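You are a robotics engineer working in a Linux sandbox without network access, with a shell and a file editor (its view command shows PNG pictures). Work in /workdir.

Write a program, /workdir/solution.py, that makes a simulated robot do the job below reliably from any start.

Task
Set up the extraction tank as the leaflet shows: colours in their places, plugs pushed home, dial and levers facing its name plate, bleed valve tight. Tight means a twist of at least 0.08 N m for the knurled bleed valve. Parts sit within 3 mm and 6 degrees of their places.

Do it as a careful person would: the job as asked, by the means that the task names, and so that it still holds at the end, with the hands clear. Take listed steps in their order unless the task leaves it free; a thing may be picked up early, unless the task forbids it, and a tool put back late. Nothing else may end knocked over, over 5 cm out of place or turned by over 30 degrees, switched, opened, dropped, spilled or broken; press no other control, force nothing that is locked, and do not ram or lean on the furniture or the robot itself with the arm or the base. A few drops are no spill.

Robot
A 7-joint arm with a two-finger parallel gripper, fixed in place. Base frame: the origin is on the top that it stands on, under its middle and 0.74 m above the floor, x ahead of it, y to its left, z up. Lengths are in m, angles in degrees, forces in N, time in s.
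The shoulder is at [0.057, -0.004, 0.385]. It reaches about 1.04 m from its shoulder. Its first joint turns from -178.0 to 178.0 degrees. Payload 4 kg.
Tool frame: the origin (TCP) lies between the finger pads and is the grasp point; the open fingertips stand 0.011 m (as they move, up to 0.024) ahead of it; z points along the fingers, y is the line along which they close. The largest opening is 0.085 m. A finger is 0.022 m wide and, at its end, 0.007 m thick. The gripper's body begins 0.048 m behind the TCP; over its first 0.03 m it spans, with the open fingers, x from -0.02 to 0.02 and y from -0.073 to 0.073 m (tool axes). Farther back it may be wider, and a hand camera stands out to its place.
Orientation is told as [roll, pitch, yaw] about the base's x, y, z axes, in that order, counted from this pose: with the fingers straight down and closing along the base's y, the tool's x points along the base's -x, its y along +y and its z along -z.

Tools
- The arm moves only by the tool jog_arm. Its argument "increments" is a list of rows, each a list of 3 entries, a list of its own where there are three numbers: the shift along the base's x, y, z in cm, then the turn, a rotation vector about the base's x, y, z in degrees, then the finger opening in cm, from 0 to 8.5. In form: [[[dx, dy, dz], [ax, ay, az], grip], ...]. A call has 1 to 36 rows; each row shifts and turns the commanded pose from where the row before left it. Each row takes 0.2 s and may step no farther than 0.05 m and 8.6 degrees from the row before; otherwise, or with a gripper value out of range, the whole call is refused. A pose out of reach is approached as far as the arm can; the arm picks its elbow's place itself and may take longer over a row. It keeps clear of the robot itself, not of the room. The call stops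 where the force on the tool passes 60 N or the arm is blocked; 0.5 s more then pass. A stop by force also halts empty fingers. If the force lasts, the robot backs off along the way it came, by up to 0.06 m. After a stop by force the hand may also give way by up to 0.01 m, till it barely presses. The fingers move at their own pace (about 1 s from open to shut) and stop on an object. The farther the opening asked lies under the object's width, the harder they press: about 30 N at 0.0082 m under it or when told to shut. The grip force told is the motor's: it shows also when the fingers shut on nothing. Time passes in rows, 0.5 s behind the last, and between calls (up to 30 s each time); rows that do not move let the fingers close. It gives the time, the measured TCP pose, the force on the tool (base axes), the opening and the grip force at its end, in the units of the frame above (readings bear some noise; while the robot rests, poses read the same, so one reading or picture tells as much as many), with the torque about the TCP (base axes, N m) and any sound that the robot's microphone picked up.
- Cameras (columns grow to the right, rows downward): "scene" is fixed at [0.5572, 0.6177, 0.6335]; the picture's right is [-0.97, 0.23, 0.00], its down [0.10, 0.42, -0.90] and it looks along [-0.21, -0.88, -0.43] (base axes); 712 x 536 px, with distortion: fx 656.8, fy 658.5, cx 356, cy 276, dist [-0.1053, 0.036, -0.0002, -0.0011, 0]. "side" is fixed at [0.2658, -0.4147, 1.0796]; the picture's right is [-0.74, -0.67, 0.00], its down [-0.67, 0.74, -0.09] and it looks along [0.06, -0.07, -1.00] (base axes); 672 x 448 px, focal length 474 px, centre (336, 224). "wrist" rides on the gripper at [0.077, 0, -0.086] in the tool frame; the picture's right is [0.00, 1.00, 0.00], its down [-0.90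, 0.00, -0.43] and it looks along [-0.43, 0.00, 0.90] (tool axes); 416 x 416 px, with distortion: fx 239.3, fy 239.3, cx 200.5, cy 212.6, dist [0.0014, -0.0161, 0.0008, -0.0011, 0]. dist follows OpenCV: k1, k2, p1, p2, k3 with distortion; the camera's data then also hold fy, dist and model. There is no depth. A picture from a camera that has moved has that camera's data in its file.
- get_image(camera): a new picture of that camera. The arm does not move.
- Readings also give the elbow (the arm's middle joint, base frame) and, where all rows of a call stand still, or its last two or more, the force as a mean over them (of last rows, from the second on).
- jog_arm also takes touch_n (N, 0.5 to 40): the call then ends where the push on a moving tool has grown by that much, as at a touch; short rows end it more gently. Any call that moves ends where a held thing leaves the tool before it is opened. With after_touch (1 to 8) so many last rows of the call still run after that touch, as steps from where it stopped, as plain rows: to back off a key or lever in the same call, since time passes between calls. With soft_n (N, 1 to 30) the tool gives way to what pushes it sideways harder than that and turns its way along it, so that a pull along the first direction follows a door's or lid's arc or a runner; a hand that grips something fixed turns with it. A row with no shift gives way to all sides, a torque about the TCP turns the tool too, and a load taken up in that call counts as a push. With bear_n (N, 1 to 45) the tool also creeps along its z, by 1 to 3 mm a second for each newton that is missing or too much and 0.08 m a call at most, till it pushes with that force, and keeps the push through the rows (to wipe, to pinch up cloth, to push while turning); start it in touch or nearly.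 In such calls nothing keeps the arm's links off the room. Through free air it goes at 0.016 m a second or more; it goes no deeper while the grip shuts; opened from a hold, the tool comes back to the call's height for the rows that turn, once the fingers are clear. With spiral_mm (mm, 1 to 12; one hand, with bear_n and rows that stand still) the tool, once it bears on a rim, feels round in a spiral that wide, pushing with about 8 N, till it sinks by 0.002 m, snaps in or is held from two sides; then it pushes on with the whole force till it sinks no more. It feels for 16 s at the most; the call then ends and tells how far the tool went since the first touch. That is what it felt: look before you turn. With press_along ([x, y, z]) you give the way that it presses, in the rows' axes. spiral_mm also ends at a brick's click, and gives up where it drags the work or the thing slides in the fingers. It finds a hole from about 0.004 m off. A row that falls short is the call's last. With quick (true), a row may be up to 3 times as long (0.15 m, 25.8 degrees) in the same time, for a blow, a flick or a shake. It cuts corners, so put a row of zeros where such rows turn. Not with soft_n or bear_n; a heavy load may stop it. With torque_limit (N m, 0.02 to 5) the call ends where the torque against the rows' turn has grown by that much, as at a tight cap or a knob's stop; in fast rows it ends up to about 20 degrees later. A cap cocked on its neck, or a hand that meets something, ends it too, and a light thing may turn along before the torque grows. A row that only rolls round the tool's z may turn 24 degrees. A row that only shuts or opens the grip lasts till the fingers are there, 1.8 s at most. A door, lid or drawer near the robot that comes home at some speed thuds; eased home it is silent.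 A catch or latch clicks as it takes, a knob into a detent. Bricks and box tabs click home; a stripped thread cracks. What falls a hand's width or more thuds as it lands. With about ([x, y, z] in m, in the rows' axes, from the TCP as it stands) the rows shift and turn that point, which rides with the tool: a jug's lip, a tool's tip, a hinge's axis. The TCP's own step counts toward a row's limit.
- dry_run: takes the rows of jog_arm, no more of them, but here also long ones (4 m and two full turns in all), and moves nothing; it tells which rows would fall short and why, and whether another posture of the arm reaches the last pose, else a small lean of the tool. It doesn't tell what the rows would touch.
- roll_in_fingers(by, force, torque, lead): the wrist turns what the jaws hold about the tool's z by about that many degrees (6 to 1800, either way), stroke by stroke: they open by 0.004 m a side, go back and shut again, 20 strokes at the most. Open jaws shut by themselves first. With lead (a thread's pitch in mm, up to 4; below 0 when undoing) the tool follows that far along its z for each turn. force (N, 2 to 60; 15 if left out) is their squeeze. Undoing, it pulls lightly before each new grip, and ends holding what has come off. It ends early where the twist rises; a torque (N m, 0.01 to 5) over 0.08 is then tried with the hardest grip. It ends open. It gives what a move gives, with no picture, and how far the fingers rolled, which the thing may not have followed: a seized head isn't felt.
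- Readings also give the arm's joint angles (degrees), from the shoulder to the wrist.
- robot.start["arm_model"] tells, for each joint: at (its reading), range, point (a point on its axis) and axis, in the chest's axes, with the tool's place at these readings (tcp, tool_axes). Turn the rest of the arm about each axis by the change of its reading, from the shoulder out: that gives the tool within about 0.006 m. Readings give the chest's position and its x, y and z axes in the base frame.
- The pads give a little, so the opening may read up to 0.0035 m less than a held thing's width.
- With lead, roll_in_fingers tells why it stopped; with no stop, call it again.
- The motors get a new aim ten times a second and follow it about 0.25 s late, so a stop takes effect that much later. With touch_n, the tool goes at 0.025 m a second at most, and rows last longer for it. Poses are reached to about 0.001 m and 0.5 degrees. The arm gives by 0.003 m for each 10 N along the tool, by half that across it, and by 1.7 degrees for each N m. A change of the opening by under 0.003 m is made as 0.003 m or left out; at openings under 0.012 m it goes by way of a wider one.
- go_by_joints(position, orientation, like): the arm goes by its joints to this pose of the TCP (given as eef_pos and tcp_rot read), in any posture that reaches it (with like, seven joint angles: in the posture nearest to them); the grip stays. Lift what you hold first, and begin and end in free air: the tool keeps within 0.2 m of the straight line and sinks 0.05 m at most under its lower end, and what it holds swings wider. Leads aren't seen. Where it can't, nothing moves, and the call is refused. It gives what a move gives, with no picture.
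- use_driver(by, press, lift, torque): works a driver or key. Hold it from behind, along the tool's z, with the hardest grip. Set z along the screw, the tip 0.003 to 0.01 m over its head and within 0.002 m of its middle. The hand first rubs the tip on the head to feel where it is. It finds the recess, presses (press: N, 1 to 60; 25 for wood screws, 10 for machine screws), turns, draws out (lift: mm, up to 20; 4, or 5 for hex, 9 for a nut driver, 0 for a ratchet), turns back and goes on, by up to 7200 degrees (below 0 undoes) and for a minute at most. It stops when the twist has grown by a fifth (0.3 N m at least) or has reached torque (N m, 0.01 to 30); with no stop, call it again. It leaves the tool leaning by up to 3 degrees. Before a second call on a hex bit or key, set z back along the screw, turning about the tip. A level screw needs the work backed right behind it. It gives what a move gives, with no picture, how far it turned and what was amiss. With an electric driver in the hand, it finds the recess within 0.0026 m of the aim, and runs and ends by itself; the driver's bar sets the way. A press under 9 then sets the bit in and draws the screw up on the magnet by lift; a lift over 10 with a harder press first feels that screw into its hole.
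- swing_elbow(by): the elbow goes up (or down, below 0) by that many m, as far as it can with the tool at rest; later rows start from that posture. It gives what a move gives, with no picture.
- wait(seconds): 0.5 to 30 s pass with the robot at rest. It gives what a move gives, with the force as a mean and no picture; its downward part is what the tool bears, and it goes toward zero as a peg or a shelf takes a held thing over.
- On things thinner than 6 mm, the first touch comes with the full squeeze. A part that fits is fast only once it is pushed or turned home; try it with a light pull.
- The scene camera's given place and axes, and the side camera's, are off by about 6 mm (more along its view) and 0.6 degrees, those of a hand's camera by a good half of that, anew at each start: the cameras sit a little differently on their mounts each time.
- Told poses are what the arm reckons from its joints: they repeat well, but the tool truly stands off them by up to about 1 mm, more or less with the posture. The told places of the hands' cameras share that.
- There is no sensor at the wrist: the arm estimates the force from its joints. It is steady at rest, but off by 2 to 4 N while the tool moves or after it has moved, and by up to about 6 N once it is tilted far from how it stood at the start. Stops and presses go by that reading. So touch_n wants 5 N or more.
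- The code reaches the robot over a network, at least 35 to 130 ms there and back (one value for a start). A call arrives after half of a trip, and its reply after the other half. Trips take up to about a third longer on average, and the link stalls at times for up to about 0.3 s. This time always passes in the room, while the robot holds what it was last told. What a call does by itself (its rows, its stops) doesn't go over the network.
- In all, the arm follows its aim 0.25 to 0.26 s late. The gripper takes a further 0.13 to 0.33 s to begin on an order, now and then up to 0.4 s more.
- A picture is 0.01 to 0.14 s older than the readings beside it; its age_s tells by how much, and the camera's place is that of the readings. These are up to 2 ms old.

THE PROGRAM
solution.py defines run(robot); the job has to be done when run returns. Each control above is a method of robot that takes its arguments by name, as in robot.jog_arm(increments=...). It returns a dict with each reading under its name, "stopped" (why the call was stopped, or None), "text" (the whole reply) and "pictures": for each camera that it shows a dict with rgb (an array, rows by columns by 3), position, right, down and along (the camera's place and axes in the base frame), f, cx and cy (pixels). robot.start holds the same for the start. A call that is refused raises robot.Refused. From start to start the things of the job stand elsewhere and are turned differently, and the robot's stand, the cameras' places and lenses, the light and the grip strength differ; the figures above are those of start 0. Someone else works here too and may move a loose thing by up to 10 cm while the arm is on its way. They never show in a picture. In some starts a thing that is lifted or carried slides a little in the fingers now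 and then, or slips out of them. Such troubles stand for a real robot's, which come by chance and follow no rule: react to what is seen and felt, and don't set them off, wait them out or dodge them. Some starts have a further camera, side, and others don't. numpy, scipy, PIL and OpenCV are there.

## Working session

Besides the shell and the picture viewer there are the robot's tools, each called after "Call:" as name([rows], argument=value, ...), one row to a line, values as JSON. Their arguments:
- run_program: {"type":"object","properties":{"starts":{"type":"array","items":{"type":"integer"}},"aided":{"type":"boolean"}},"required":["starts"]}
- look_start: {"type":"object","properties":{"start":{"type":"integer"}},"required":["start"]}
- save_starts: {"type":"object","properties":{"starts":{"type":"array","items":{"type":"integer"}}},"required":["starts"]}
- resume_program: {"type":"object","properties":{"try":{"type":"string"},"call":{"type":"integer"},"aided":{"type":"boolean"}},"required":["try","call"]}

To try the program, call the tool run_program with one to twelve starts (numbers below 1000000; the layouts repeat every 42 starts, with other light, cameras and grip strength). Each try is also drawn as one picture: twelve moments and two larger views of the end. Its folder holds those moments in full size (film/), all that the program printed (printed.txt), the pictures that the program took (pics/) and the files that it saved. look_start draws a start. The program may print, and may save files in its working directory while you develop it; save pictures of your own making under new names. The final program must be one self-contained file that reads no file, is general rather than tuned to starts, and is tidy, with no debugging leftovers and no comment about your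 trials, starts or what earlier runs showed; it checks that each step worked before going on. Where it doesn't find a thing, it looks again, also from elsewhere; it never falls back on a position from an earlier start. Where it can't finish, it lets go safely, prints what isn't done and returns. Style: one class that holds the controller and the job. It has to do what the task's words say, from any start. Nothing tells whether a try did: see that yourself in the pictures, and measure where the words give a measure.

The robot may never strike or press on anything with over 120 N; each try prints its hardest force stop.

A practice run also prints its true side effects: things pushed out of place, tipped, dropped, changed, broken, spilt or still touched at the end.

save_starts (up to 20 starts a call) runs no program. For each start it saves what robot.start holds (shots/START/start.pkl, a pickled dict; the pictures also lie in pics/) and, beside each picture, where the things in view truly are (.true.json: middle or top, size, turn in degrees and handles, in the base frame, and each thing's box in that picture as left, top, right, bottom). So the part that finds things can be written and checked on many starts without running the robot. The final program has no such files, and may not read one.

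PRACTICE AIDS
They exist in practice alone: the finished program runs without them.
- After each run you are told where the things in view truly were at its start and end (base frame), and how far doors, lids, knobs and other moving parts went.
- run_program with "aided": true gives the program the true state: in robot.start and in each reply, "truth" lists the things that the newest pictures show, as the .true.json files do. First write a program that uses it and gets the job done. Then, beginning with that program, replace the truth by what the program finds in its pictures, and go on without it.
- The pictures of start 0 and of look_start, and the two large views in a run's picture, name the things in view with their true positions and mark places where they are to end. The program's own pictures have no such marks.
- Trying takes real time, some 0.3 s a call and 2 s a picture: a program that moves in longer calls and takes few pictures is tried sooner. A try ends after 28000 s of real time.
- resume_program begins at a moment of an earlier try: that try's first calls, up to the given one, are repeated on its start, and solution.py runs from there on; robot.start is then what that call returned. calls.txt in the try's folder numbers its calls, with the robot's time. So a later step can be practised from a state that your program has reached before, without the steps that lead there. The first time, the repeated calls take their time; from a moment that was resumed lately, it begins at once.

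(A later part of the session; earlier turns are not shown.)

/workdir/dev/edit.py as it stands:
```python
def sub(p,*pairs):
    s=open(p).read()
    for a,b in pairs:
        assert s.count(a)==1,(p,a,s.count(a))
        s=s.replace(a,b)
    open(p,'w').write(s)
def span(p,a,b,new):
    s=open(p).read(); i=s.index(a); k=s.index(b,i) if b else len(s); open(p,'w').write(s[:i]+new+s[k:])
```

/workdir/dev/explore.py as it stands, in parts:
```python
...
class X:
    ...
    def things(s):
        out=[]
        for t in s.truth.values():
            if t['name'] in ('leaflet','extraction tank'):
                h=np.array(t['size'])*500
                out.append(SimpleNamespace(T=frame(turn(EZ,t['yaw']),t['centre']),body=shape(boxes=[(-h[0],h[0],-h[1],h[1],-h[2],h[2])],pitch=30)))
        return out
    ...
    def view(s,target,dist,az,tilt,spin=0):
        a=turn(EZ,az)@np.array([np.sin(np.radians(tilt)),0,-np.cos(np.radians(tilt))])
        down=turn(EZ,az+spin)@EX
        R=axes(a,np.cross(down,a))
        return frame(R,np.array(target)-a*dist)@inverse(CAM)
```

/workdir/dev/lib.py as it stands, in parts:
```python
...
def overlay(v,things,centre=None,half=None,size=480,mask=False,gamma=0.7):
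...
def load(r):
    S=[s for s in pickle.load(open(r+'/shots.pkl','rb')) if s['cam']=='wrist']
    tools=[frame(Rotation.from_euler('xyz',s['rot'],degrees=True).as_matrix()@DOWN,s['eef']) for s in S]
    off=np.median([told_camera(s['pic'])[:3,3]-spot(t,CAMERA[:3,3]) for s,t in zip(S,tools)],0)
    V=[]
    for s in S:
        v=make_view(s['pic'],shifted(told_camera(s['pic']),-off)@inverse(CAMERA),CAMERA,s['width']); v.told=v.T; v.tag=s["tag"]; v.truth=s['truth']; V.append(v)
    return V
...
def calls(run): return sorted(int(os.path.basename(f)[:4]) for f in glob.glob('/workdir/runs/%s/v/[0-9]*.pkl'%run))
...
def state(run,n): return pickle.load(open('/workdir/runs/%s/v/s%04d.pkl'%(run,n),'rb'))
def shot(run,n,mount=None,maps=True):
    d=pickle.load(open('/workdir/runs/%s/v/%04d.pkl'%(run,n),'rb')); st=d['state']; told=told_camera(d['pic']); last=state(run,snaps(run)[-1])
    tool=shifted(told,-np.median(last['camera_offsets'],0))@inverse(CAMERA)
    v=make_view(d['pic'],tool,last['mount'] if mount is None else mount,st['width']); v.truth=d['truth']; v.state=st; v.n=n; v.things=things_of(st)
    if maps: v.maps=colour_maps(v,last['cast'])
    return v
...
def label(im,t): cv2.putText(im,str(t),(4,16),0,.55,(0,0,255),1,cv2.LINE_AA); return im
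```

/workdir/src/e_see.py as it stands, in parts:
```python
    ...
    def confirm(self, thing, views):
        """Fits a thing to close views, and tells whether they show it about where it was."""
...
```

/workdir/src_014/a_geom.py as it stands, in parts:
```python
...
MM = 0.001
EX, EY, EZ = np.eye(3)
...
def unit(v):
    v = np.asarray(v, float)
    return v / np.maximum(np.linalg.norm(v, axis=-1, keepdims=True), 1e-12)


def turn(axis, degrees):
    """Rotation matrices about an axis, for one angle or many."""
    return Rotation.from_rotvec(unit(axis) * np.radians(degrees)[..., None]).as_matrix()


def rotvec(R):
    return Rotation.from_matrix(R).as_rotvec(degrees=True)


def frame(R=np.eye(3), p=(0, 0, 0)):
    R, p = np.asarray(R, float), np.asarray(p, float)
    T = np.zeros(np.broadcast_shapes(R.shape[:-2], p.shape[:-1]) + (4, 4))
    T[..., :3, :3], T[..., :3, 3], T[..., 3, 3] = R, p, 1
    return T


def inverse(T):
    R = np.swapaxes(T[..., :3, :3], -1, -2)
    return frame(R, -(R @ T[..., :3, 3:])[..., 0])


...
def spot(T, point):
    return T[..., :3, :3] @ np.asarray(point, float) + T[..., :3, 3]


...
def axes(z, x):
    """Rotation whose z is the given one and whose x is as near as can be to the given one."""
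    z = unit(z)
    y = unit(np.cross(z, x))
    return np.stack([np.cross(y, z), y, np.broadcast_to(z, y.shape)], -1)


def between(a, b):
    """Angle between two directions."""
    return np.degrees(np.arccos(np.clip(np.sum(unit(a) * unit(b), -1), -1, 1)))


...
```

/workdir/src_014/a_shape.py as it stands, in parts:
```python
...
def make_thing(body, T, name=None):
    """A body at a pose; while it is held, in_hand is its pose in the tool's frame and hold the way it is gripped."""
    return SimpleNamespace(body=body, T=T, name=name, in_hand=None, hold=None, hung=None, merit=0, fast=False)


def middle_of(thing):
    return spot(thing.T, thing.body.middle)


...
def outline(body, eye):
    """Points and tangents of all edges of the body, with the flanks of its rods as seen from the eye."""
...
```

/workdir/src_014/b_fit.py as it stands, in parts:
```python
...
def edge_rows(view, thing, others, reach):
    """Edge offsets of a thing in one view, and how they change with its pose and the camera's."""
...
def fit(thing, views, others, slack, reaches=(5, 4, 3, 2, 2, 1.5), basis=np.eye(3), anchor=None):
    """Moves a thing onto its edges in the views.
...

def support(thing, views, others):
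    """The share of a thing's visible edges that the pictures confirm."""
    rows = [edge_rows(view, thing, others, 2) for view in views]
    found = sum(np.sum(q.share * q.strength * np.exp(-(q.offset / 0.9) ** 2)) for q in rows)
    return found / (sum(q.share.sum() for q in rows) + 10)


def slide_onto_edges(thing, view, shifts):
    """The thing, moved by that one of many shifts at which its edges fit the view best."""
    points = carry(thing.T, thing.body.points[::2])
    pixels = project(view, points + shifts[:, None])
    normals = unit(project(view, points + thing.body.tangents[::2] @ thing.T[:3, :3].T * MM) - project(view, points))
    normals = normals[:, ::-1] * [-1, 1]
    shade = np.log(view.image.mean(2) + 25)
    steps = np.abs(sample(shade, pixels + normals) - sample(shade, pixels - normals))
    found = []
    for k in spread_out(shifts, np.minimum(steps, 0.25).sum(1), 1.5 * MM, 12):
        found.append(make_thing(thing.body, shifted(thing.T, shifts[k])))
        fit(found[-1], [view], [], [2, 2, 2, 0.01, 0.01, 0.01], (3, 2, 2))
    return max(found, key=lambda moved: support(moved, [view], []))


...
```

```bash
cd /workdir && cat dev/lib.py | head -60 && cat > /tmp/e1.py <<'EOF'
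exec(open('/workdir/dev/edit.py').read())
sub('/workdir/src/b_fit.py',('''def slide_onto_edges(''','''def imprint(thing, view, others):
    """A body of just those edges of a thing that a view confirms, each where the view has it."""
    points, tangents = outline(thing.body, spot(inverse(thing.T), view.T[:3, 3]))
    rows = edge_rows(view, thing, others, 2.5)
    points = points[rows.seen] + (rows.normal * (rows.offset / np.sum(rows.normal ** 2, 1))[:, None]) @ thing.T[:3, :3]
    clear = rows.strength * rows.share > 0.4
    return SimpleNamespace(**{**vars(thing.body), "points": points[clear], "tangents": tangents[rows.seen][clear],
                              "boxes": [], "rods": []})


def slide_onto_edges('''))
EOF
python /tmp/e1.py
cat > dev/t24.py <<'EOF'
exec(open('/workdir/dev/lib2.py').read())
TRUE={'board':'cartridge board','tank':'extraction tank','lid':'teal tank lid','rack':'white tube rack','gauge':'vacuum gauge','valve':'knurled bleed valve'}
def key(n):
    w=n.split(); return TRUE.get(n) or ('white stopcock' if w[0]=='stopcock' else w[0]+(' collection tube' if w[-1]=='tube' else ' sorbent cartridge'))
np.set_printoptions(precision=1)
def track(ghost,view,tool,expected,hung,small):
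    thing=make_thing(ghost,tool@expected); basis=axes(thing.T[:3,2],tool[:3,1])
    def attempt(shift,twist):
        thing.T=tool@frame(turn(EY,twist),shift)@expected
        fit(thing,[view],[],[0.4,1,1,3,1,3 if small else 1],(4,3,2,2,1.5),basis)
        return support(thing,[view],[]),thing.T
    fit(thing,[view],[],[0.1,0.2,0.2,0.2,0.1,0.2],(2,2),basis); still=(support(thing,[view],[]),thing.T)
    downs=unit(np.array([hung,-tool[2,:3]])*[1,0,1])
    tr=[attempt(far*MM*d,tw) for d in downs[:1+(between(*downs)>15)] for far in (0,3,6,9,12,16) for tw in (0,-7,7)]
    return still,max(tr,key=lambda t:t[0])
out=[]
for r in sorted(glob.glob('runs/01[1-46]*')+glob.glob('runs/0[2-9]*')):
    run=os.path.basename(r)
    if sys.argv[1:] and run[:3] not in sys.argv[1:]: continue
    ref=None
    for n in calls(run):
        d=pickle.load(open('runs/%s/v/%04d.pkl'%(run,n),'rb')); st=d['state']; h=st['held']
        if not h or not d['truth']: ref=None; continue
        T=st['things'][h][0]; c=[q for q in d['truth'] if q['name']==key(h)]
        if not c: continue
        q=min(c,key=lambda q:np.linalg.norm(T[:3,3]-q['centre'])); p=spot(inverse(st['tool']),q['centre'])/MM
        v=shot(run,n,maps=False); t=v.things[h]
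        if ref is None:
            t.T=v.tool@t.in_hand; fit(t,[v],[],[0.1,0.2,0.2,0.2,0.1,0.2],(2,2),axes(t.T[:3,2],v.tool[:3,1]))
            ref=(imprint(t,v,[]),inverse(v.tool)@t.T,p,-v.tool[2,:3],n); continue
        still,best=track(ref[0],v,v.tool,ref[1],ref[3],t.body.small)
        sl=lambda T:(spot(inverse(v.tool)@T,t.body.middle)-spot(ref[1],t.body.middle))/MM
        out.append((run,ref[4],n,h,len(ref[0].points),still[0],best[0],sl(best[1]),rotvec((inverse(v.tool)@best[1])[:3,:3]@ref[1][:3,:3].T),p-ref[2]))
pickle.dump(out,open('/tmp/t24.pkl','wb'))
print(len(out))
for o in out:
    if np.linalg.norm(o[-1])>1.9 or o[6]-o[5]>0.04 or o[5]<0.5: print('%s %d %d %s n%d %.2f %.2f'%o[:7],*o[7:])
EOF
time OMP_NUM_THREADS=1 python dev/t24.py
```

```text
import pickle,sys,glob,os,time
for f in sorted(glob.glob('/workdir/src/*.py')):
    exec(compile(open(f).read(),f,'exec')) if os.path.basename(f)[0] in 'abc' else None
np.set_printoptions(precision=4,suppress=True,linewidth=200)
sys.path.insert(0,'/workdir/dev')
from mont import mont
def overlay(v,things,centre=None,half=None,size=480,mask=False,gamma=0.7):
    im=(255*(np.clip(v.image[:,:,::-1],0,255)/255.)**gamma).astype(np.uint8)
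    if centre is None: c=(v.lens.size-1)/2; half=max(v.lens.size)/2
    else: c=project(v,np.array(centre)[None])[0]
    k=size/(2*half); M=np.array([[k,0,size/2-k*c[0]],[0,k,size/2-k*c[1]]])
    im=cv2.warpAffine(im,M,(size,size),flags=cv2.INTER_CUBIC)
    if mask:
        m=cv2.warpAffine(v.free,M,(size,size)); cv2.drawContours(im,cv2.findContours(m,cv2.RETR_LIST,cv2.CHAIN_APPROX_NONE)[0],-1,(255,0,0),1)
    for t in things:
        P,_=outline(t.body,spot(inverse(t.T),v.T[:3,3])); P=P[visible(v,t,[o for o in things if o is not t],P)]
        for u in project(v,carry(t.T,P))@M[:,:2].T+M[:,2]:
            cv2.circle(im,(int(u[0]*8),int(u[1]*8)),6 if k>2 else 3,(255,0,255),-1,cv2.LINE_AA,3)
    return im
def ortho(v,T,hx,hy,k):
    X,Y=np.meshgrid(np.arange(-hx,hx,1/k),np.arange(hy,-hy,-1/k))
    P=carry(T,np.stack([X,Y,0*X],-1).reshape(-1,3)*MM).reshape(X.shape+(3,))
    return (255*(sample(v.image,project(v,P))[:,:,::-1]/255.)**.6).astype(np.uint8)
RUNS=sorted(glob.glob('/workdir/runs/009*')+glob.glob('/workdir/runs/010*'),key=lambda r:int(r.split('start')[1]))
def load(r):
    S=[s for s in pickle.load(open(r+'/shots.pkl','rb')) if s['cam']=='wrist']
    tools=[frame(Rotation.from_euler('xyz',s['rot'],degrees=True).as_matrix()@DOWN,s['eef']) for s in S]
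    off=np.median([told_camera(s['pic'])[:3,3]-spot(t,CAMERA[:3,3]) for s,t in zip(S,tools)],0)
    V=[]
    for s in S:
        v=make_view(s['pic'],shifted(told_camera(s['pic']),-off)@inverse(CAMERA),CAMERA,s['width']); v.told=v.T; v.tag=s["tag"]; v.truth=s['truth']; V.append(v)
    return V
def truth_of(V):
    out={}
    for v in V:
        for t in v.truth or []:
            k=t['name']
            if k=='white stopcock':
                k=next((n for n,o in out.items() if 'stopcock' in n and np.linalg.norm(np.subtract(o['centre'],t['centre']))<0.008),'white stopcock %d'%sum('white stopcock' in n for n in out))
            out.setdefault(k,t)
    return out
def things_of(d):
    out={}
    for n,(T,h,m) in d['things'].items():
        if n=='leaflet' and T[2,2]>0.9: T=T@frame(turn(EX,63.3),[0,-0.096,0])
        t=out[n]=make_thing({**BODIES,'stand':STAND,'wall':WALL,'unseen':UNSEEN}[n],T,n); t.in_hand=h; t.merit=m
    return out
def calls(run): return sorted(int(os.path.basename(f)[:4]) for f in glob.glob('/workdir/runs/%s/v/[0-9]*.pkl'%run))
def snaps(run): return sorted(int(os.path.basename(f)[1:5]) for f in glob.glob('/workdir/runs/%s/v/s*.pkl'%run))
def state(run,n): return pickle.load(open('/workdir/runs/%s/v/s%04d.pkl'%(run,n),'rb'))
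def shot(run,n,mount=None,maps=True):
    d=pickle.load(open('/workdir/runs/%s/v/%04d.pkl'%(run,n),'rb')); st=d['state']; told=told_camera(d['pic']); last=state(run,snaps(run)[-1])
    tool=shifted(told,-np.median(last['camera_offsets'],0))@inverse(CAMERA)
    v=make_view(d['pic'],tool,last['mount'] if mount is None else mount,st['width']); v.truth=d['truth']; v.state=st; v.n=n; v.things=things_of(st)
    if maps: v.maps=colour_maps(v,last['cast'])
    return v
def after(run,n):
    """things as known after picture n"""
    c=[k for k in calls(run) if k>n]; s=[k for k in snaps(run) if k>=n]
    if s and (not c or s[0]<c[0]): return things_of(state(run,s[0]))
482
012_start2 211 216 red tube n70 0.67 0.75 [-1.9 -0.1  1.6] [ 0.  -0.8  0. ] [-0.2 -2.  -0.2]
012_start2 453 456 lid n237 0.24 0.64 [-1.1  0.   1.9] [-0.1 -4.9 -0.2] [-0.7 -1.2 -0.6]
012_start2 482 484 lid n207 0.27 0.81 [0.5 0.  0.1] [-0.2  4.2 -0.1] [1.  0.6 0.5]
012_start27 66 69 rack n53 0.11 0.45 [ 5.6  0.3 -0.1] [1.  6.1 0.6] [ -52.2 -138.9   71.9]
012_start27 671 675 red cartridge n94 0.66 0.66 [ 0.  0. -1.] [ 0.  -1.2  0.1] [ 0.9 -1.   1.4]
013_start27 42 46 rack n185 0.11 0.82 [ 3.4 -0.   5.8] [-0.   0.9 -0.2] [ 3.  -0.5  5.3]
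013_start27 150 153 blue tube n88 0.06 0.52 [ 4.5 -0.6  9.4] [ 0.3  6.7 -0.3] [-12.2   0.5  -7.2]
013_start27 191 194 blue tube n69 0.73 0.77 [ 0.7  0.1 -0.3] [-0.1  0.6 -0. ] [ 0.1 -0.3  1. ]
013_start27 248 256 gauge n66 0.65 0.72 [-0.2 -0.1 -0.2] [ 0.3 -0.9 -0.4] [-0.8  0.6 -1. ]
013_start27 248 258 gauge n66 0.71 0.74 [-0.2 -0.1 -0.1] [ 0.2 -0.6 -0.4] [-1.8  0.5  0.9]
013_start27 248 260 gauge n66 0.64 0.71 [-0.5 -0.4  0.2] [-0.2 -0.3  0.5] [-0.6  0.1  0.2]
013_start27 248 262 gauge n66 0.38 0.60 [-1.5  0.1  3.6] [-0.1 -0.2 -0.9] [-2.6  0.4  3.4]
013_start27 351 355 stopcock 1 n69 0.58 0.62 [ 0.6  0.1 -0.7] [-0.6  0.8  0.3] [ 1.9 -0.4  0.3]
013_start27 600 604 yellow cartridge n52 0.41 0.47 [-7.2  0.2  5.3] [ 0.1 -0.2 -0.1] [-0.4  0.7 -0.4]
013_start27 600 609 yellow cartridge n52 0.09 0.23 [-1.7  0.3 -1.6] [ 0.5 -7.9  0. ] [-7.5  0.4 -0.8]
013_start27 600 612 yellow cartridge n52 0.12 0.30 [ 1.6  0.  17.1] [ 0.1  1.1 -0.1] [-6.7 -0.1 -0.5]
013_start27 600 614 yellow cartridge n52 0.13 0.24 [-11.9  -0.4   7.6] [-0.3 -6.3  0. ] [-7.5  0.8 -0.4]
013_start27 600 616 yellow cartridge n52 0.07 0.26 [-3.5 -0.6 -0.1] [-0.7 -4.4  0.1] [-6.9  0.6 -0.7]
013_start27 600 618 yellow cartridge n52 0.08 0.28 [-15.2  -0.1  10.9] [-0.4 -5.1  0. ] [-7.9  0.6 -1.3]
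013_start27 600 620 yellow cartridge n52 0.20 0.33 [-12.3   0.   10. ] [-0.3 -9.5 -0. ] [-7.6  1.2 -1.1]
013_start27 600 622 yellow cartridge n52 0.09 0.23 [-14.3  -0.3   9.4] [-0.5 -7.8 -0. ] [-7.5  0.6 -0.7]
013_start27 600 624 yellow cartridge n52 0.13 0.23 [-3.4 -0.8 -0.4] [-0.8 -5.3  0.1] [-8.2  0.7 -1.1]
013_start27 600 626 yellow cartridge n52 0.22 0.29 [ 3.  -0.6 15.8] [-0.5  0.6  0.4] [-8.9  0.7 -1.3]
013_start27 600 628 yellow cartridge n52 0.07 0.22 [-10.5  -0.2   5.7] [-0.1 -5.1  0. ] [-7.8 -0.3 -1. ]
013_start27 600 630 yellow cartridge n52 0.02 0.19 [-7.3 -0.5  3.2] [-0.5 -6.3  0. ] [-8.1  0.4 -0.9]
013_start27 600 632 yellow cartridge n52 0.03 0.15 [-14.9  -0.7  10.6] [-0.5 -5.6  0. ] [-7.   0.1 -0.6]
013_start27 600 634 yellow cartridge n52 0.23 0.32 [-0.1  0.1  5.7] [ 0.1 -0.1 -0. ] [-7.9 -0.3  0.3]
013_start27 600 636 yellow cartridge n52 0.05 0.16 [ 3.9 -0.  16.3] [ 0.   8.5 -0.1] [-7.3 -0.1 -0.3]
013_start27 600 638 yellow cartridge n52 0.04 0.22 [-13.   -0.8   7.6] [-0.9 -5.7  0.1] [-7.2  1.  -0.6]
013_start27 600 640 yellow cartridge n52 0.03 0.21 [-14.8  -0.9  10.7] [-0.9 -6.3  0. ] [-7.5  0.6  0.2]
013_start27 600 642 yellow cartridge n52 0.03 0.19 [-7.2 -0.4  3.2] [-0.3 -6.2  0. ] [-7.6  0.2  0.2]
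013_start27 600 644 yellow cartridge n52 0.06 0.23 [-14.8  -0.9  10.1] [-0.9 -6.6  0. ] [-7.9  1.7  1.6]
013_start27 600 646 yellow cartridge n52 0.11 0.24 [-5.2 -0.   1.4] [ 0.2 -6.  -0. ] [-8.8  1.6  0.5]
014_start0 163 166 lid n215 0.88 0.88 [-0.  0.  0.] [ 0.1 -0.1  0.1] [-1.7 -1.  -0.1]
014_start0 163 168 lid n215 0.83 0.83 [-0.   0.  -0.1] [-0.  -0.1  0. ] [-1.6 -1.2 -0.2]
014_start0 163 191 lid n215 0.81 0.81 [-0.1  0.   0. ] [-0.1 -0.   0. ] [-2.3  0.2  0.3]
014_start0 163 199 lid n215 0.80 0.80 [-0.1  0.   0.2] [-0.1  0.1  0. ] [-1.5 -1.2  0.1]
014_start0 163 207 lid n215 0.24 0.79 [-0.6  0.1  5.8] [-0.5 -0.8 -0.1] [-1.5  0.1  6. ]
014_start0 163 209 lid n215 0.24 0.75 [-0.6  0.1  5.8] [-0.7 -0.4 -0.1] [-1.3  0.7  5.6]
014_start0 163 211 lid n215 0.23 0.86 [-0.6  0.1  5.6] [-0.8 -0.5 -0.1] [-2.1  0.3  6. ]
014_start0 163 213 lid n215 0.22 0.78 [-0.5  0.2  5.8] [-0.9 -0.6 -0.2] [-1.6 -1.   6.1]
014_start0 163 216 lid n215 0.24 0.80 [-0.6  0.2  5.9] [-0.7 -0.5 -0.1] [-1.9 -0.2  6.3]
014_start0 163 219 lid n215 0.23 0.83 [-0.6  0.2  5.9] [-0.8 -0.5 -0.1] [-0.7  0.2  6.2]
014_start0 163 222 lid n215 0.26 0.83 [-0.6  0.1  5.8] [-0.8 -0.5 -0.1] [-1.5  0.3  6. ]
014_start0 163 224 lid n215 0.22 0.81 [-0.6  0.1  6. ] [-0.4 -0.8 -0. ] [-1.2  1.1  6.6]
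014_start13 42 47 rack n123 0.19 0.77 [-4.4  0.1  2.4] [ 0.1 -5.6  0.1] [-2.3  0.2  2.4]
014_start13 245 249 lid n216 0.13 0.78 [-0.   0.   6.9] [-0.1  0.2 -0.2] [ 0.8 -0.6  6.6]
014_start13 245 252 lid n216 0.11 0.80 [-0.   0.   6.8] [-0.   0.2 -0.2] [ 1.3 -0.2  7.2]
014_start13 245 255 lid n216 0.14 0.76 [ 0.  -0.   6.8] [-0.   0.2 -0.2] [ 1.  -0.4  6.6]
014_start13 245 258 lid n216 0.14 0.81 [0. 0. 7.] [ 0.   0.3 -0.2] [ 1.2 -0.2  6.6]
014_start13 245 260 lid n216 0.15 0.84 [0.  0.  6.9] [-0.1  0.2 -0.2] [ 1.6 -0.1  7. ]
014_start2 194 203 lid n235 0.80 0.80 [-0.   0.1 -0.1] [-0.2 -0.  -0. ] [ 2.  -0.1 -0.3]
014_start2 194 206 lid n235 0.77 0.78 [-0.1  0.  -0. ] [-0.1 -0.   0. ] [ 2.7  0.2 -1.1]
014_start2 194 208 lid n235 0.82 0.82 [-0.  -0.  -0.1] [-0.  -0.1  0. ] [2.5 1.3 0.3]
014_start2 194 217 lid n235 0.80 0.80 [-0.   0.1 -0. ] [-0.1 -0.1  0. ] [ 2.  -0.7 -0.9]
014_start2 194 220 lid n235 0.77 0.76 [-0.   0.   0.1] [-0.1 -0.  -0. ] [3.1 0.4 0.3]
014_start2 194 223 lid n235 0.78 0.79 [-0.  -0.   0.1] [-0.  0.  0.] [ 2.1  0.7 -0.3]
014_start2 194 237 lid n235 0.78 0.78 [-0.   0.   0.1] [ 0.1 -0.1  0. ] [ 1.9 -1.  -0.5]
014_start2 194 239 lid n235 0.76 0.76 [-0.1 -0.   0.1] [-0.1 -0.  -0. ] [2.5 0.4 0.6]
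014_start2 194 244 lid n235 0.78 0.79 [-0. -0.  0.] [ 0.2 -0.2  0.1] [ 2.3  1.7 -0.1]
014_start2 194 246 lid n235 0.78 0.78 [-0.1 -0.   0.3] [ 0.1 -0.1  0. ] [ 2.4  0.4 -0.1]
014_start2 194 250 lid n235 0.78 0.79 [-0.2  0.   0.2] [-0.1 -0.1  0. ] [ 1.5  1.2 -0.4]
014_start2 194 252 lid n235 0.83 0.84 [-0.2  0.   0.1] [ 0.1 -0.3  0. ] [ 1.8  0.9 -0.7]
014_start2 194 254 lid n235 0.82 0.78 [-0.1 -0.   0.3] [ 0.2 -0.4 -0.1] [ 1.3  1.4 -0.6]
014_start21 153 158 yellow tube n106 0.71 0.75 [ 0.1 -0.  -0.5] [ 0.  -1.1 -0. ] [-0.1  0.1 -1. ]
014_start24 96 102 red tube n77 0.67 0.75 [-3.2  0.1  3.3] [ 0.  -1.2  0.2] [ 0.3 -0.9 -0. ]
014_start24 218 225 blue tube n67 0.59 0.64 [ 0.   0.4 -0.1] [ 0.3 -0.5 -0.5] [ 0.2  0.1 -0.4]
014_start24 304 324 lid n208 0.84 0.85 [0. 0. 0.] [-0.2 -0.1 -0.1] [-1.  -2.1 -0. ]
014_start24 304 327 lid n208 0.84 0.84 [0. 0. 0.] [-0.2 -0.1 -0. ] [-0.8 -1.9 -0.5]
014_start24 304 330 lid n208 0.85 0.84 [0.  0.1 0.2] [-0.1  0.  -0. ] [-0.5 -2.1 -0.3]
014_start24 304 334 lid n208 0.23 0.81 [-1.9  0.1  3.1] [-0.  -0.5 -0.1] [-1.5 -2.2  3.3]
014_start24 304 337 lid n208 0.23 0.81 [-1.6 -0.1  5.9] [ 0.1  0.6 -0. ] [-1.2 -0.9  5.6]
014_start24 304 341 lid n208 0.22 0.81 [-1.5  0.   5.9] [-0.2  0.5 -0.1] [-0.7 -1.3  6. ]
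014_start24 304 343 lid n208 0.23 0.87 [-1.6 -0.1  5.9] [ 0.1  0.5 -0. ] [-1.  -0.8  5.8]
014_start24 304 346 lid n208 0.22 0.86 [-1.5 -0.1  5.8] [0.1 0.4 0. ] [-1.3  0.1  5.8]
014_start24 304 348 lid n208 0.24 0.82 [-1.5 -0.1  5.8] [0.1 0.3 0. ] [-2.6 -0.3  5.8]
014_start24 304 350 lid n208 0.22 0.85 [-1.6 -0.   5.9] [ 0.   0.6 -0. ] [-2.3 -0.7  5.6]
014_start24 304 353 lid n208 0.23 0.80 [-1.5  0.   5.9] [-0.2  0.4 -0.1] [-1.2 -2.4  5.5]
014_start24 304 355 lid n208 0.22 0.80 [-1.6  0.   5.7] [ 0.1  0.3 -0.1] [-0.9 -2.3  6. ]
014_start24 304 357 lid n208 0.24 0.80 [-1.6  0.   6.1] [-0.1  0.4 -0. ] [-1.1 -1.1  5.8]
014_start24 304 360 lid n208 0.22 0.87 [-1.5 -0.1  5.9] [0.2 0.6 0. ] [-0.9 -0.   6.1]
014_start24 304 362 lid n208 0.22 0.85 [-1.6 -0.   6. ] [ 0.   0.6 -0. ] [-1.9  0.1  5.7]
014_start24 304 365 lid n208 0.27 0.79 [-1.7 -0.   6.5] [-0.1  0.7 -0.1] [-2.4 -0.8  5.3]
014_start24 304 367 lid n208 0.23 0.87 [-1.5 -0.   6. ] [-0.   0.4  0. ] [-2.6 -0.9  5.8]
014_start24 304 369 lid n208 0.22 0.84 [-1.5 -0.   5.9] [ 0.1  0.4 -0. ] [-2.2 -2.1  5.9]
014_start24 304 371 lid n208 0.24 0.79 [-0.8  0.   8.3] [-0.1  0.7 -0.1] [-0.2 -1.9  7.9]
014_start27 192 195 lid n249 0.89 0.89 [-0.1 -0.   0.1] [0.  0.1 0.1] [ 1.7 -1.1 -1.2]
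014_start27 192 197 lid n249 0.87 0.87 [-0.1 -0.   0. ] [-0.   0.1  0. ] [ 2.1 -1.4 -0.7]
014_start27 192 204 lid n249 0.84 0.84 [ 0.  0. -0.] [ 0. -0.  0.] [ 0.7 -1.8 -0.9]
014_start27 192 206 lid n249 0.81 0.82 [-0.   0.1  0.1] [-0.3 -0.1 -0.1] [ 1.  -2.3 -0.5]
014_start27 192 209 lid n249 0.74 0.75 [0.1 0.1 0.2] [-0.4 -0.4 -0.2] [ 0.7 -1.7 -1.1]
014_start27 192 211 lid n249 0.24 0.82 [-0.8  0.   4.2] [-0.1 -3.2 -0.1] [ 0.5 -0.9  2.9]
014_start27 192 213 lid n249 0.23 0.80 [-0.8  0.1  4.5] [-0.4 -3.2 -0.2] [ 0.5 -0.3  3.6]
014_start27 192 215 lid n249 0.25 0.83 [-0.8  0.   4.2] [-0.3 -3.1 -0.2] [-0.8 -0.3  3.4]
014_start27 192 220 lid n249 0.25 0.86 [-0.7  0.   4.2] [-0.2 -3.2 -0.1] [-0.4 -1.2  3.7]
014_start27 192 222 lid n249 0.19 0.62 [-3.  -0.3  8.5] [ 0.2 -5.7  0.5] [-1.4 -1.9  4.7]
014_start27 192 224 lid n249 0.18 0.78 [-2.6  0.   6.4] [-0.1 -7.3 -0. ] [-2.3 -2.6  5.2]
014_start27 192 228 lid n249 0.13 0.78 [-5.7  0.1  9.4] [ -0.5 -12.6  -0.2] [-4.  -1.7  8.7]
014_start27 192 230 lid n249 0.13 0.76 [-6.1  0.2  9.9] [ -0.7 -12.2  -0.4] [-3.8 -1.4  8.5]
014_start27 192 232 lid n249 0.18 0.84 [-5.4  0.5  7.3] [-1.1 -9.1  0.3] [-4.5  0.2  6.5]
014_start27 192 235 lid n249 0.17 0.85 [-5.4  0.5  7.3] [-1.1 -9.   0.3] [-3.7 -0.4  6.7]
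014_start27 192 240 lid n249 0.13 0.85 [-5.4  0.5  7.3] [-1.  -9.2  0.3] [-5.5 -0.9  5.7]
014_start27 192 242 lid n249 0.18 0.80 [-5.5  0.6  7.4] [-1.2 -9.2  0.1] [-4.9 -1.5  6. ]
014_start27 192 246 lid n249 0.15 0.80 [-5.7  0.5  7.5] [-1.  -9.3  0.2] [-4.8 -1.7  6.1]
014_start27 192 249 lid n249 0.16 0.83 [-5.6  0.5  7.3] [-1.1 -9.4  0.2] [-4.7 -0.9  6.7]
014_start27 192 251 lid n249 0.15 0.78 [-5.8  0.5  7.5] [-1.1 -9.3  0.2] [-5.8 -0.6  6.5]
014_start27 192 254 lid n249 0.17 0.82 [-5.7  0.5  7.4] [-1.1 -9.4  0.1] [-5.7 -0.9  6.8]
014_start27 192 257 lid n249 0.17 0.84 [-5.6  0.5  7.4] [-1.  -9.6  0.2] [-5.3 -1.3  6.7]
014_start27 192 259 lid n249 0.18 0.82 [-5.7  0.5  7.5] [-1.2 -9.5  0. ] [-5.4 -1.2  5.8]
014_start27 192 262 lid n249 0.16 0.78 [-5.9  0.4  7.4] [-0.9 -9.6  0.2] [-5.5 -1.8  6.5]
014_start27 192 264 lid n249 0.16 0.81 [-6.   0.4  7.6] [-1.  -9.7  0.1] [-4.5 -1.1  6.7]
014_start27 192 269 lid n249 0.13 0.68 [-8.8  0.2 11.5] [ -0.4 -12.3  -0.2] [-7.7 -1.4  8.2]
014_start27 192 271 lid n249 0.11 0.63 [-9.3 -0.  13.5] [ -0.1 -10.9   0.3] [-7.8 -2.   8. ]
014_start27 192 275 lid n249 0.12 0.53 [-9.4 -0.1 13.1] [ -0.  -11.    0.4] [-7.8 -2.4  8.4]
014_start27 192 278 lid n249 0.14 0.76 [-8.2  0.1 10.5] [ -0.5 -13.9  -0.2] [-8.2 -0.4  8.3]
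014_start34 185 204 lid n199 0.71 0.71 [ 0.   0.1 -0. ] [ 0.1 -0.3  0.1] [-0.1 -1.7 -1.3]
014_start34 185 214 lid n199 0.86 0.87 [-0.1  0.1  0.1] [-0.1 -0.1  0. ] [-1.1 -1.7 -0.9]
014_start34 185 234 lid n199 0.72 0.73 [-0.   0.1  0.1] [-0.3 -0.1 -0. ] [-1.7 -0.9 -0.5]
014_start34 185 237 lid n199 0.80 0.81 [-0.   0.1  0. ] [-0.1 -0.3  0. ] [-0.5 -2.2 -0.1]
014_start34 185 245 lid n199 0.85 0.85 [-0.   0.1  0.3] [ 0. -0.  0.] [-2.2 -0.3  0.3]
014_start34 185 253 lid n199 0.84 0.84 [-0.   0.2  0.2] [ 0.  -0.1  0. ] [-1.2 -1.6  0.5]
014_start34 185 255 lid n199 0.73 0.73 [0.1 0.1 0.1] [-0.1 -0.1  0.1] [-0.4 -2.4 -0.3]
014_start5 268 317 lid n152 0.69 0.69 [ 0.1 -0.   0.1] [-0.1  0.1 -0.1] [-0.7  1.8  1. ]
014_start7 102 108 red tube n93 0.59 0.77 [-3.2 -0.1  3.4] [ 0.  -1.4  0.1] [ 0.4 -0.7  0.3]
014_start7 222 284 lid n247 0.84 0.85 [0.  0.  0.3] [-0.  -0.2  0.2] [0.7 1.2 1.7]
016_start0 165 168 lid n213 0.63 0.85 [-0.9 -0.   2.3] [ 0.3 -0.3  0.1] [-2.  -0.9  2.7]
016_start0 165 170 lid n213 0.64 0.88 [-0.9 -0.   2.4] [ 0.3 -0.2  0.1] [-2.1 -0.6  2.3]
016_start0 197 200 gauge n60 0.25 0.66 [3.  0.  2.4] [ 0.1  9.7 -0.8] [ 0.3 -1.3  4.1]
016_start0 197 203 gauge n60 0.29 0.68 [2.7 0.1 2.5] [ 0.   8.2 -0.9] [ 1.  -1.6  3.6]
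016_start0 289 292 stopcock 1 n49 0.68 0.68 [-0.1 -0.   0.3] [ 0.   0.1 -0.1] [ 1.9 -1.2  0.4]
016_start0 359 362 stopcock 2 n68 0.70 0.75 [ 0.6 -0.  -0.6] [-0.6  0.7 -0.1] [-1.4 -0.1  0. ]
016_start22 347 353 stopcock 1 n69 0.50 0.57 [ 3.3 -0.1 -1. ] [ 1.6  8.4 -2.3] [ 0.2 -0.4  0.7]
016_start22 375 378 stopcock 1 n48 0.61 0.66 [-0.4 -0.2  0.6] [-0.1  0.1  1. ] [ 0.1  0.1 -0.3]
016_start22 375 381 stopcock 1 n48 0.63 0.71 [-0.4 -0.2  0.9] [-0.   0.6  0.9] [ 0.1 -0.  -0.4]
016_start22 375 387 stopcock 1 n48 0.24 0.58 [1.2 0.  0.5] [-0.1  7.7 -0.5] [ 1.  -0.2 -0.1]
016_start22 375 390 stopcock 1 n48 0.23 0.56 [-0.2 -0.1  1.8] [ 0.1  6.5 -0.4] [0.9 0.1 0.6]
016_start22 375 392 stopcock 1 n48 0.26 0.54 [ 1.4 -0.   0.6] [ 0.2  8.8 -1.1] [ 1.4 -0.2  0.6]
016_start22 375 395 stopcock 1 n48 0.25 0.58 [1.2 0.  0.6] [ 0.1  7.8 -0.5] [ 0.9  0.1 -0.2]
016_start22 375 398 stopcock 1 n48 0.22 0.59 [-0.  -0.1  1.7] [ 0.2  6.9 -0.1] [ 1.1 -0.3 -0.4]
016_start22 463 466 stopcock 2 n65 0.53 0.66 [ 0.6  0.  -0.3] [-0.9  1.4  0.3] [ 0.1 -0.  -0.8]
016_start22 463 469 stopcock 2 n65 0.52 0.64 [ 0.6  0.  -0.4] [-1.3  1.   0.8] [-0.3 -0.5 -0.1]
016_start22 520 524 stopcock 3 n71 0.32 0.44 [ 3.3 -0.1 -2. ] [-0.1  6.1 -0.1] [-0.1  0.2 -0.5]
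016_start22 601 605 red cartridge n86 0.37 0.45 [3.5 0.  2.6] [ 0.2  7.6 -0. ] [-0.1  0.   0.2]
016_start22 601 608 red cartridge n86 0.43 0.49 [ 3.5 -0.   2.5] [ 0.2  7.6 -0. ] [-0.2 -0.4  0.1]
016_start22 635 638 yellow cartridge n83 0.37 0.57 [3.7 0.3 1.6] [0.5 6.4 0. ] [-0.4 -0.1 -0.6]
016_start22 635 641 yellow cartridge n83 0.37 0.61 [3.8 0.2 1.6] [0.4 6.3 0. ] [ 0.1 -0.1 -1. ]
016_start22 669 672 blue cartridge n53 0.42 0.47 [-9.8 -0.3  5.4] [-0.  -7.3 -1. ] [-0.   0.2  0.2]
016_start22 669 675 blue cartridge n53 0.49 0.55 [ 0.5 -0.1 -0.2] [-0.2 -0.  -0.2] [-0.3 -0.8  0.6]
016_start22 669 681 blue cartridge n53 0.19 0.51 [-1.2  0.2  3.3] [0.3 0.2 0.3] [-0.6 -0.4 -1.4]
016_start22 669 684 blue cartridge n53 0.23 0.50 [0.7 0.4 0.6] [0.3 0.  0.3] [-0.6 -0.  -1.7]
016_start22 669 686 blue cartridge n53 0.25 0.49 [0.7 0.1 0.8] [0.1 0.1 0.1] [-1.2 -0.1 -1.5]
016_start22 669 689 blue cartridge n53 0.15 0.46 [-1.   0.1  3.1] [0.4 0.2 0.4] [-1.2 -0.3 -1.5]
016_start22 669 692 blue cartridge n53 0.20 0.52 [-1.2  0.2  3.2] [0.3 0.2 0.3] [-0.  -0.8 -1.3]
016_start22 669 698 blue cartridge n53 0.19 0.48 [-9.   0.2 13.2] [ 0.3 -0.5  0.3] [-0.8 -0.5 -1.2]
016_start22 669 701 blue cartridge n53 0.24 0.45 [-9.2  0.2 13.4] [ 0.1 -0.6  0.2] [-0.3 -0.8 -1.3]
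016_start22 669 703 blue cartridge n53 0.24 0.49 [-9.2 -0.  13.5] [-0.  -0.7 -0. ] [-1.4 -0.3 -1.6]
016_start22 669 706 blue cartridge n53 0.20 0.48 [-9.   0.2 13.2] [ 0.2 -0.6  0.2] [-1.4 -0.8 -1.2]
016_start22 669 709 blue cartridge n53 0.21 0.47 [-9.   0.2 13.2] [ 0.2 -0.5  0.2] [-1.2 -0.3 -0.9]
016_start22 669 715 blue cartridge n53 0.22 0.46 [-8.8  0.2 13.1] [ 0.2 -0.8  0.3] [-0.8 -0.4 -1.6]
016_start22 669 718 blue cartridge n53 0.24 0.43 [-9.1  0.2 13.3] [ 0.2 -0.9  0.2] [-0.9 -0.8 -1.1]
016_start22 669 720 blue cartridge n53 0.27 0.46 [-8.9 -0.2 13.2] [-0.1 -1.  -0.1] [-1.3 -0.6 -1.7]
016_start22 669 724 blue cartridge n53 0.17 0.45 [-8.8  0.2 13.1] [ 0.2 -0.7  0.3] [-0.7 -0.  -1.8]
real	0m57.378s
user	0m56.341s
sys	0m0.586s
```

```bash
cd /workdir && cat > dev/t25.py <<'EOF'
exec(open('/workdir/dev/lib2.py').read())
rows=[]
for spec in sys.argv[1:]:
    run,*ns=spec.split(':'); ims=[]; g=None
    for n in map(int,ns):
        v=shot(run,n,maps=False); name=v.state['held']; t=v.things[name]
        if g is None:
            t.T=v.tool@t.in_hand; fit(t,[v],[],[0.1,0.2,0.2,0.2,0.1,0.2],(2,2),axes(t.T[:3,2],v.tool[:3,1])); g=imprint(t,v,[]); h=inverse(v.tool)@t.T
            c0=spot(inverse(v.tool),middle_of(t))
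            ims.append(overlay(v,[t],spot(v.tool,c0),80,280,gamma=1))
        ims.append(label(overlay(v,[],spot(v.tool,c0),80,280,gamma=1),'%d'%n))
    ims.append(overlay(v,[make_thing(g,v.tool@h)],spot(v.tool,c0),80,280,gamma=1))
    rows.append(np.hstack(ims))
cv2.imwrite('viz/a.png',np.vstack(rows))
EOF
OMP_NUM_THREADS=1 python dev/t25.py 016_start22:635:638:641 016_start22:669:672:681 013_start27:600:604:609 014_start7:102:108:108
```

```text
(no output)
```

View /workdir/viz/a.png

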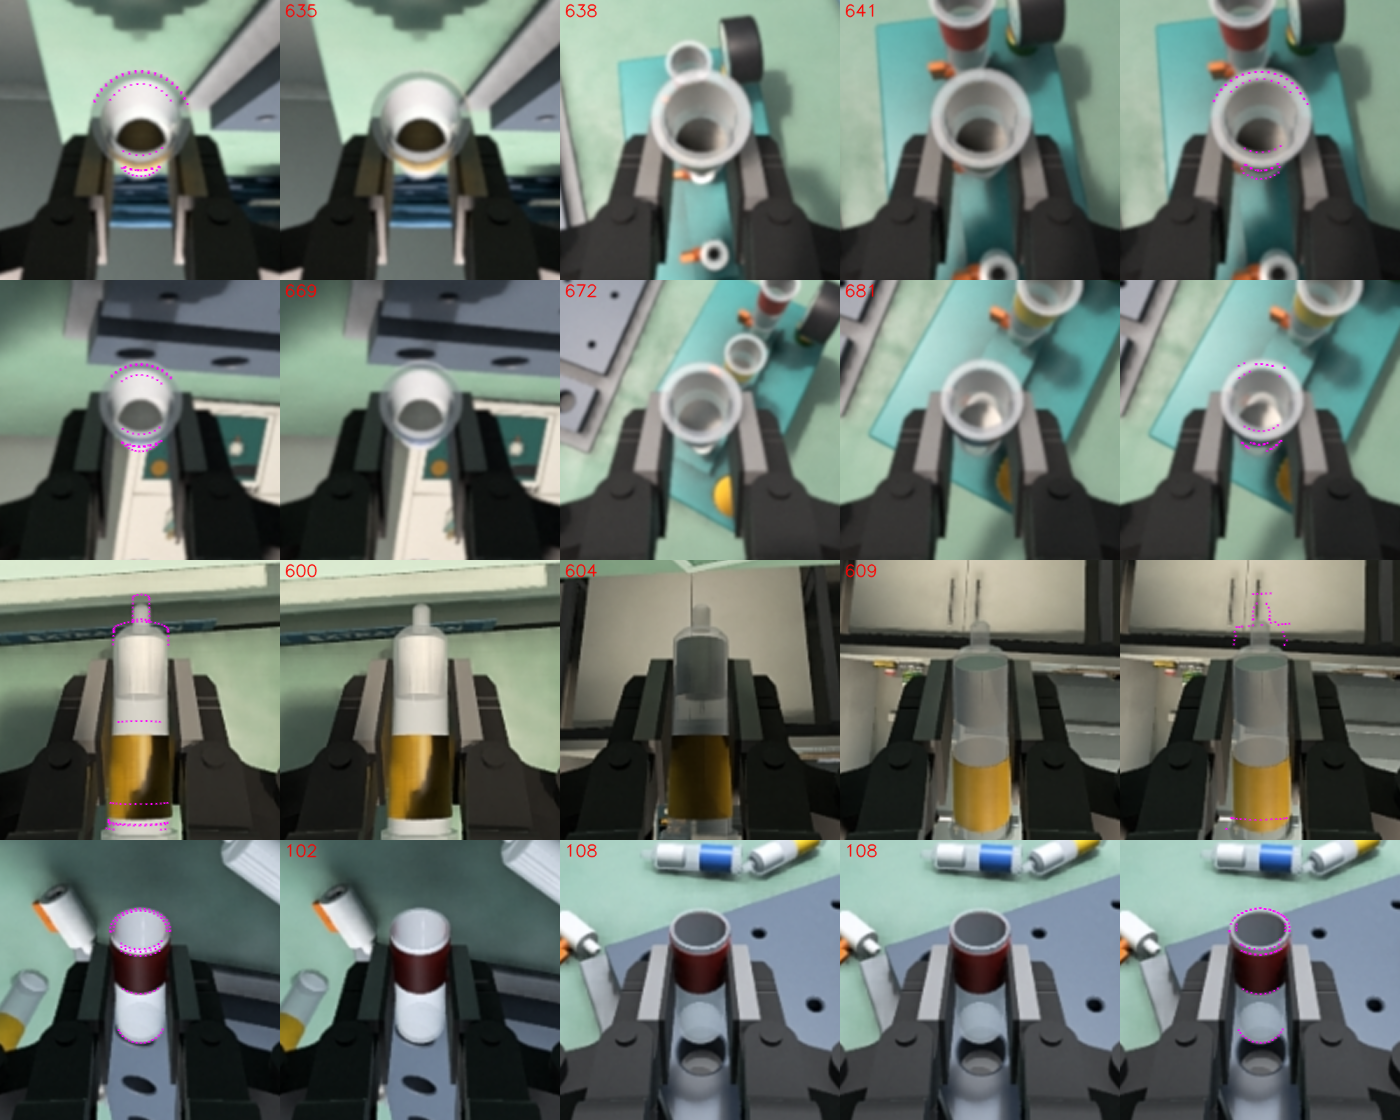

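```bash
cd /workdir && cat > /tmp/e1.py <<'EOF'
exec(open('/workdir/dev/edit.py').read())
sub('/workdir/src/b_fit.py',('''def support(thing, views, others):
    """The share of a thing's visible edges that the pictures confirm."""
    rows = [edge_rows(view, thing, others, 2) for view in views]
    found = sum(np.sum(q.share * q.strength * np.exp(-(q.offset / 0.9) ** 2)) for q in rows)''','''def support(thing, views, others, reach=2):
    """The share of a thing's visible edges that the pictures confirm within so many pixels."""
    rows = [edge_rows(view, thing, others, reach) for view in views]
    found = sum(np.sum(q.share * q.strength * np.exp(-(q.offset / (0.45 * reach)) ** 2)) for q in rows)'''))
s=open('/workdir/dev/t24.py').read()
s=s.replace("return support(thing,[view],[]),thing.T","return support(thing,[view],[],RE),thing.T").replace("still=(support(thing,[view],[]),","still=(support(thing,[view],[],RE),")
s=s.replace("out=[]","out=[]; RE=float(os.environ.get('RE',4))")
s=s.replace("t=v.things[h]\n","t=v.things[h]\n        if not t.body.small: continue\n        v.free=np.ones_like(v.free); v.free[int(0.83*len(v.free)):]=0\n")
s=s.replace("if ref is None:","if ref is not None and n>ref[4]+14: continue\n        if ref is None:")
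s=s.replace("o[6]-o[5]>0.04 or o[5]<0.5","o[6]-o[5]>0.08 or o[5]<0.45")
open('/workdir/dev/t24.py','w').write(s)
EOF
python /tmp/e1.py; OMP_NUM_THREADS=1 python dev/t24.py | sed 's/start//; s/  */ /g'
```

```text
146
012_2 211 216 red tube n208 0.77 0.81 [-2.8 0.1 1.1] [ 0.2 -6.9 -0.5] [-0.2 -2. -0.2]
012_27 671 675 red cartridge n254 0.75 0.79 [-0.2 -0.1 -0.3] [ 0.2 -0.9 0.3] [ 0.9 -1. 1.4]
013_27 150 153 blue tube n219 0.36 0.54 [-3.2 0.3 3.6] [ 0. -9.9 0. ] [-12.2 0.5 -7.2]
013_27 248 258 gauge n156 0.83 0.84 [-0.5 -0.1 0.2] [ 0.3 -0.4 -0.4] [-1.8 0.5 0.9]
013_27 248 262 gauge n156 0.66 0.77 [-1.4 0.1 3.5] [-0.1 -0.2 -0.6] [-2.6 0.4 3.4]
013_27 351 355 stopcock 1 n87 0.72 0.74 [ 2.7 0. -0.7] [ 0.6 7.2 -1. ] [ 1.9 -0.4 0.3]
013_27 600 609 yellow cartridge n158 0.57 0.65 [ 0.5 -0.1 0.7] [-1.1 -7. 0.3] [-7.5 0.4 -0.8]
013_27 600 612 yellow cartridge n158 0.61 0.70 [ 1. -0. 1.] [ 0. 10. -0.2] [-6.7 -0.1 -0.5]
013_27 600 614 yellow cartridge n158 0.61 0.67 [-4.8 -0. 1.1] [ 0.8 -5.5 -0.1] [-7.5 0.8 -0.4]
016_0 197 200 gauge n139 0.59 0.80 [ 3. -0.1 2.3] [ 0.3 9. -0.5] [ 0.3 -1.3 4.1]
016_0 197 203 gauge n139 0.55 0.80 [2.6 0. 2.6] [ 0.1 8.3 -0.6] [ 1. -1.6 3.6]
016_0 289 292 stopcock 1 n120 0.74 0.75 [-0.6 0. 1. ] [-0.2 0.1 -0. ] [ 1.9 -1.2 0.4]
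016_22 375 387 stopcock 1 n107 0.51 0.70 [0.2 0. 1.2] [0.2 6.4 0. ] [ 1. -0.2 -0.1]
016_22 520 524 stopcock 3 n89 0.54 0.64 [ 3. 0. -1.8] [-0.2 5.8 -0.1] [-0.1 0.2 -0.5]
016_22 669 681 blue cartridge n124 0.54 0.70 [-0.7 0.1 2.6] [0.3 0.2 0.2] [-0.6 -0.4 -1.4]
```

```bash
cd /workdir && cat > /tmp/e1.py <<'EOF'
exec(open('/workdir/dev/edit.py').read())
sub('/workdir/src/b_fit.py',('''    """A body of just those edges of a thing that a view confirms, each where the view has it."""''','''    """A body of those edges of a held thing that a view confirms and that would show a slide along the pads."""'''),
('''    clear = rows.strength * rows.share > 0.4
''','''    clear = (rows.strength * rows.share > 0.4) & (np.abs(unit(rows.normal) @ view.tool[:3, 1]) < 0.93)
'''))
EOF
python /tmp/e1.py; OMP_NUM_THREADS=1 python dev/t24.py | sed 's/start//; s/  */ /g'
```

```text
146
012_2 211 216 red tube n99 0.75 0.80 [-3.3 -0.1 1.8] [ 0.1 -7. -0.3] [-0.2 -2. -0.2]
012_2 260 263 yellow tube n96 0.65 0.81 [-3.9 -0.1 6.4] [ 0. -2.2 0. ] [ 0.9 -0.1 -0.1]
012_27 671 675 red cartridge n121 0.72 0.77 [-0. -0. -0.7] [ 0. -1. 0.1] [ 0.9 -1. 1.4]
013_27 150 153 blue tube n104 0.22 0.48 [-3.6 0.1 4.1] [-0.1 -9.7 -0.1] [-12.2 0.5 -7.2]
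013_27 248 258 gauge n40 0.71 0.76 [-0.1 -0.3 -0.3] [-0.2 -0.7 -0.8] [-1.8 0.5 0.9]
013_27 248 262 gauge n40 0.47 0.71 [-1.4 0.1 3.5] [-0.1 -0.3 -0.6] [-2.6 0.4 3.4]
013_27 351 355 stopcock 1 n67 0.70 0.72 [ 2.9 0.1 -0.9] [ 0.5 7.3 -1.1] [ 1.9 -0.4 0.3]
013_27 600 604 yellow cartridge n39 0.30 0.57 [-11.9 -0.1 13.2] [-0.1 0.3 0.1] [-0.4 0.7 -0.4]
013_27 600 609 yellow cartridge n39 0.21 0.46 [-15.4 -0.4 12.4] [-0.5 -3.3 0.1] [-7.5 0.4 -0.8]
013_27 600 612 yellow cartridge n39 0.26 0.53 [0.2 0.4 1.9] [ 0. 6.9 -0.7] [-6.7 -0.1 -0.5]
013_27 600 614 yellow cartridge n39 0.31 0.39 [ 0. -0.1 1. ] [ 0.1 1. -0.1] [-7.5 0.8 -0.4]
014_24 96 102 red tube n104 0.73 0.82 [-3.1 0. 3.1] [-0. -1.1 -0. ] [ 0.3 -0.9 -0. ]
014_7 102 108 red tube n105 0.71 0.83 [-3.2 -0.1 3.4] [ 0. -1.4 0.1] [ 0.4 -0.7 0.3]
016_0 197 200 gauge n38 0.16 0.73 [ 0.2 -0.1 3.6] [-0.1 -0. -1.2] [ 0.3 -1.3 4.1]
016_0 197 203 gauge n38 0.12 0.72 [-0. -0.1 4.2] [-0.1 1. -1.7] [ 1. -1.6 3.6]
016_0 289 292 stopcock 1 n55 0.76 0.75 [-0.6 -0. 1. ] [-0. 0. -0.2] [ 1.9 -1.2 0.4]
016_22 375 387 stopcock 1 n54 0.42 0.69 [1.1 0. 0.5] [ 0.1 7.3 -0.1] [ 1. -0.2 -0.1]
016_22 520 524 stopcock 3 n68 0.50 0.63 [ 3.3 -0. -2.2] [-0.1 5.8 -0.3] [-0.1 0.2 -0.5]
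016_22 669 681 blue cartridge n94 0.47 0.69 [-1.2 0.1 3.2] [0.3 0.1 0.3] [-0.6 -0.4 -1.4]
```

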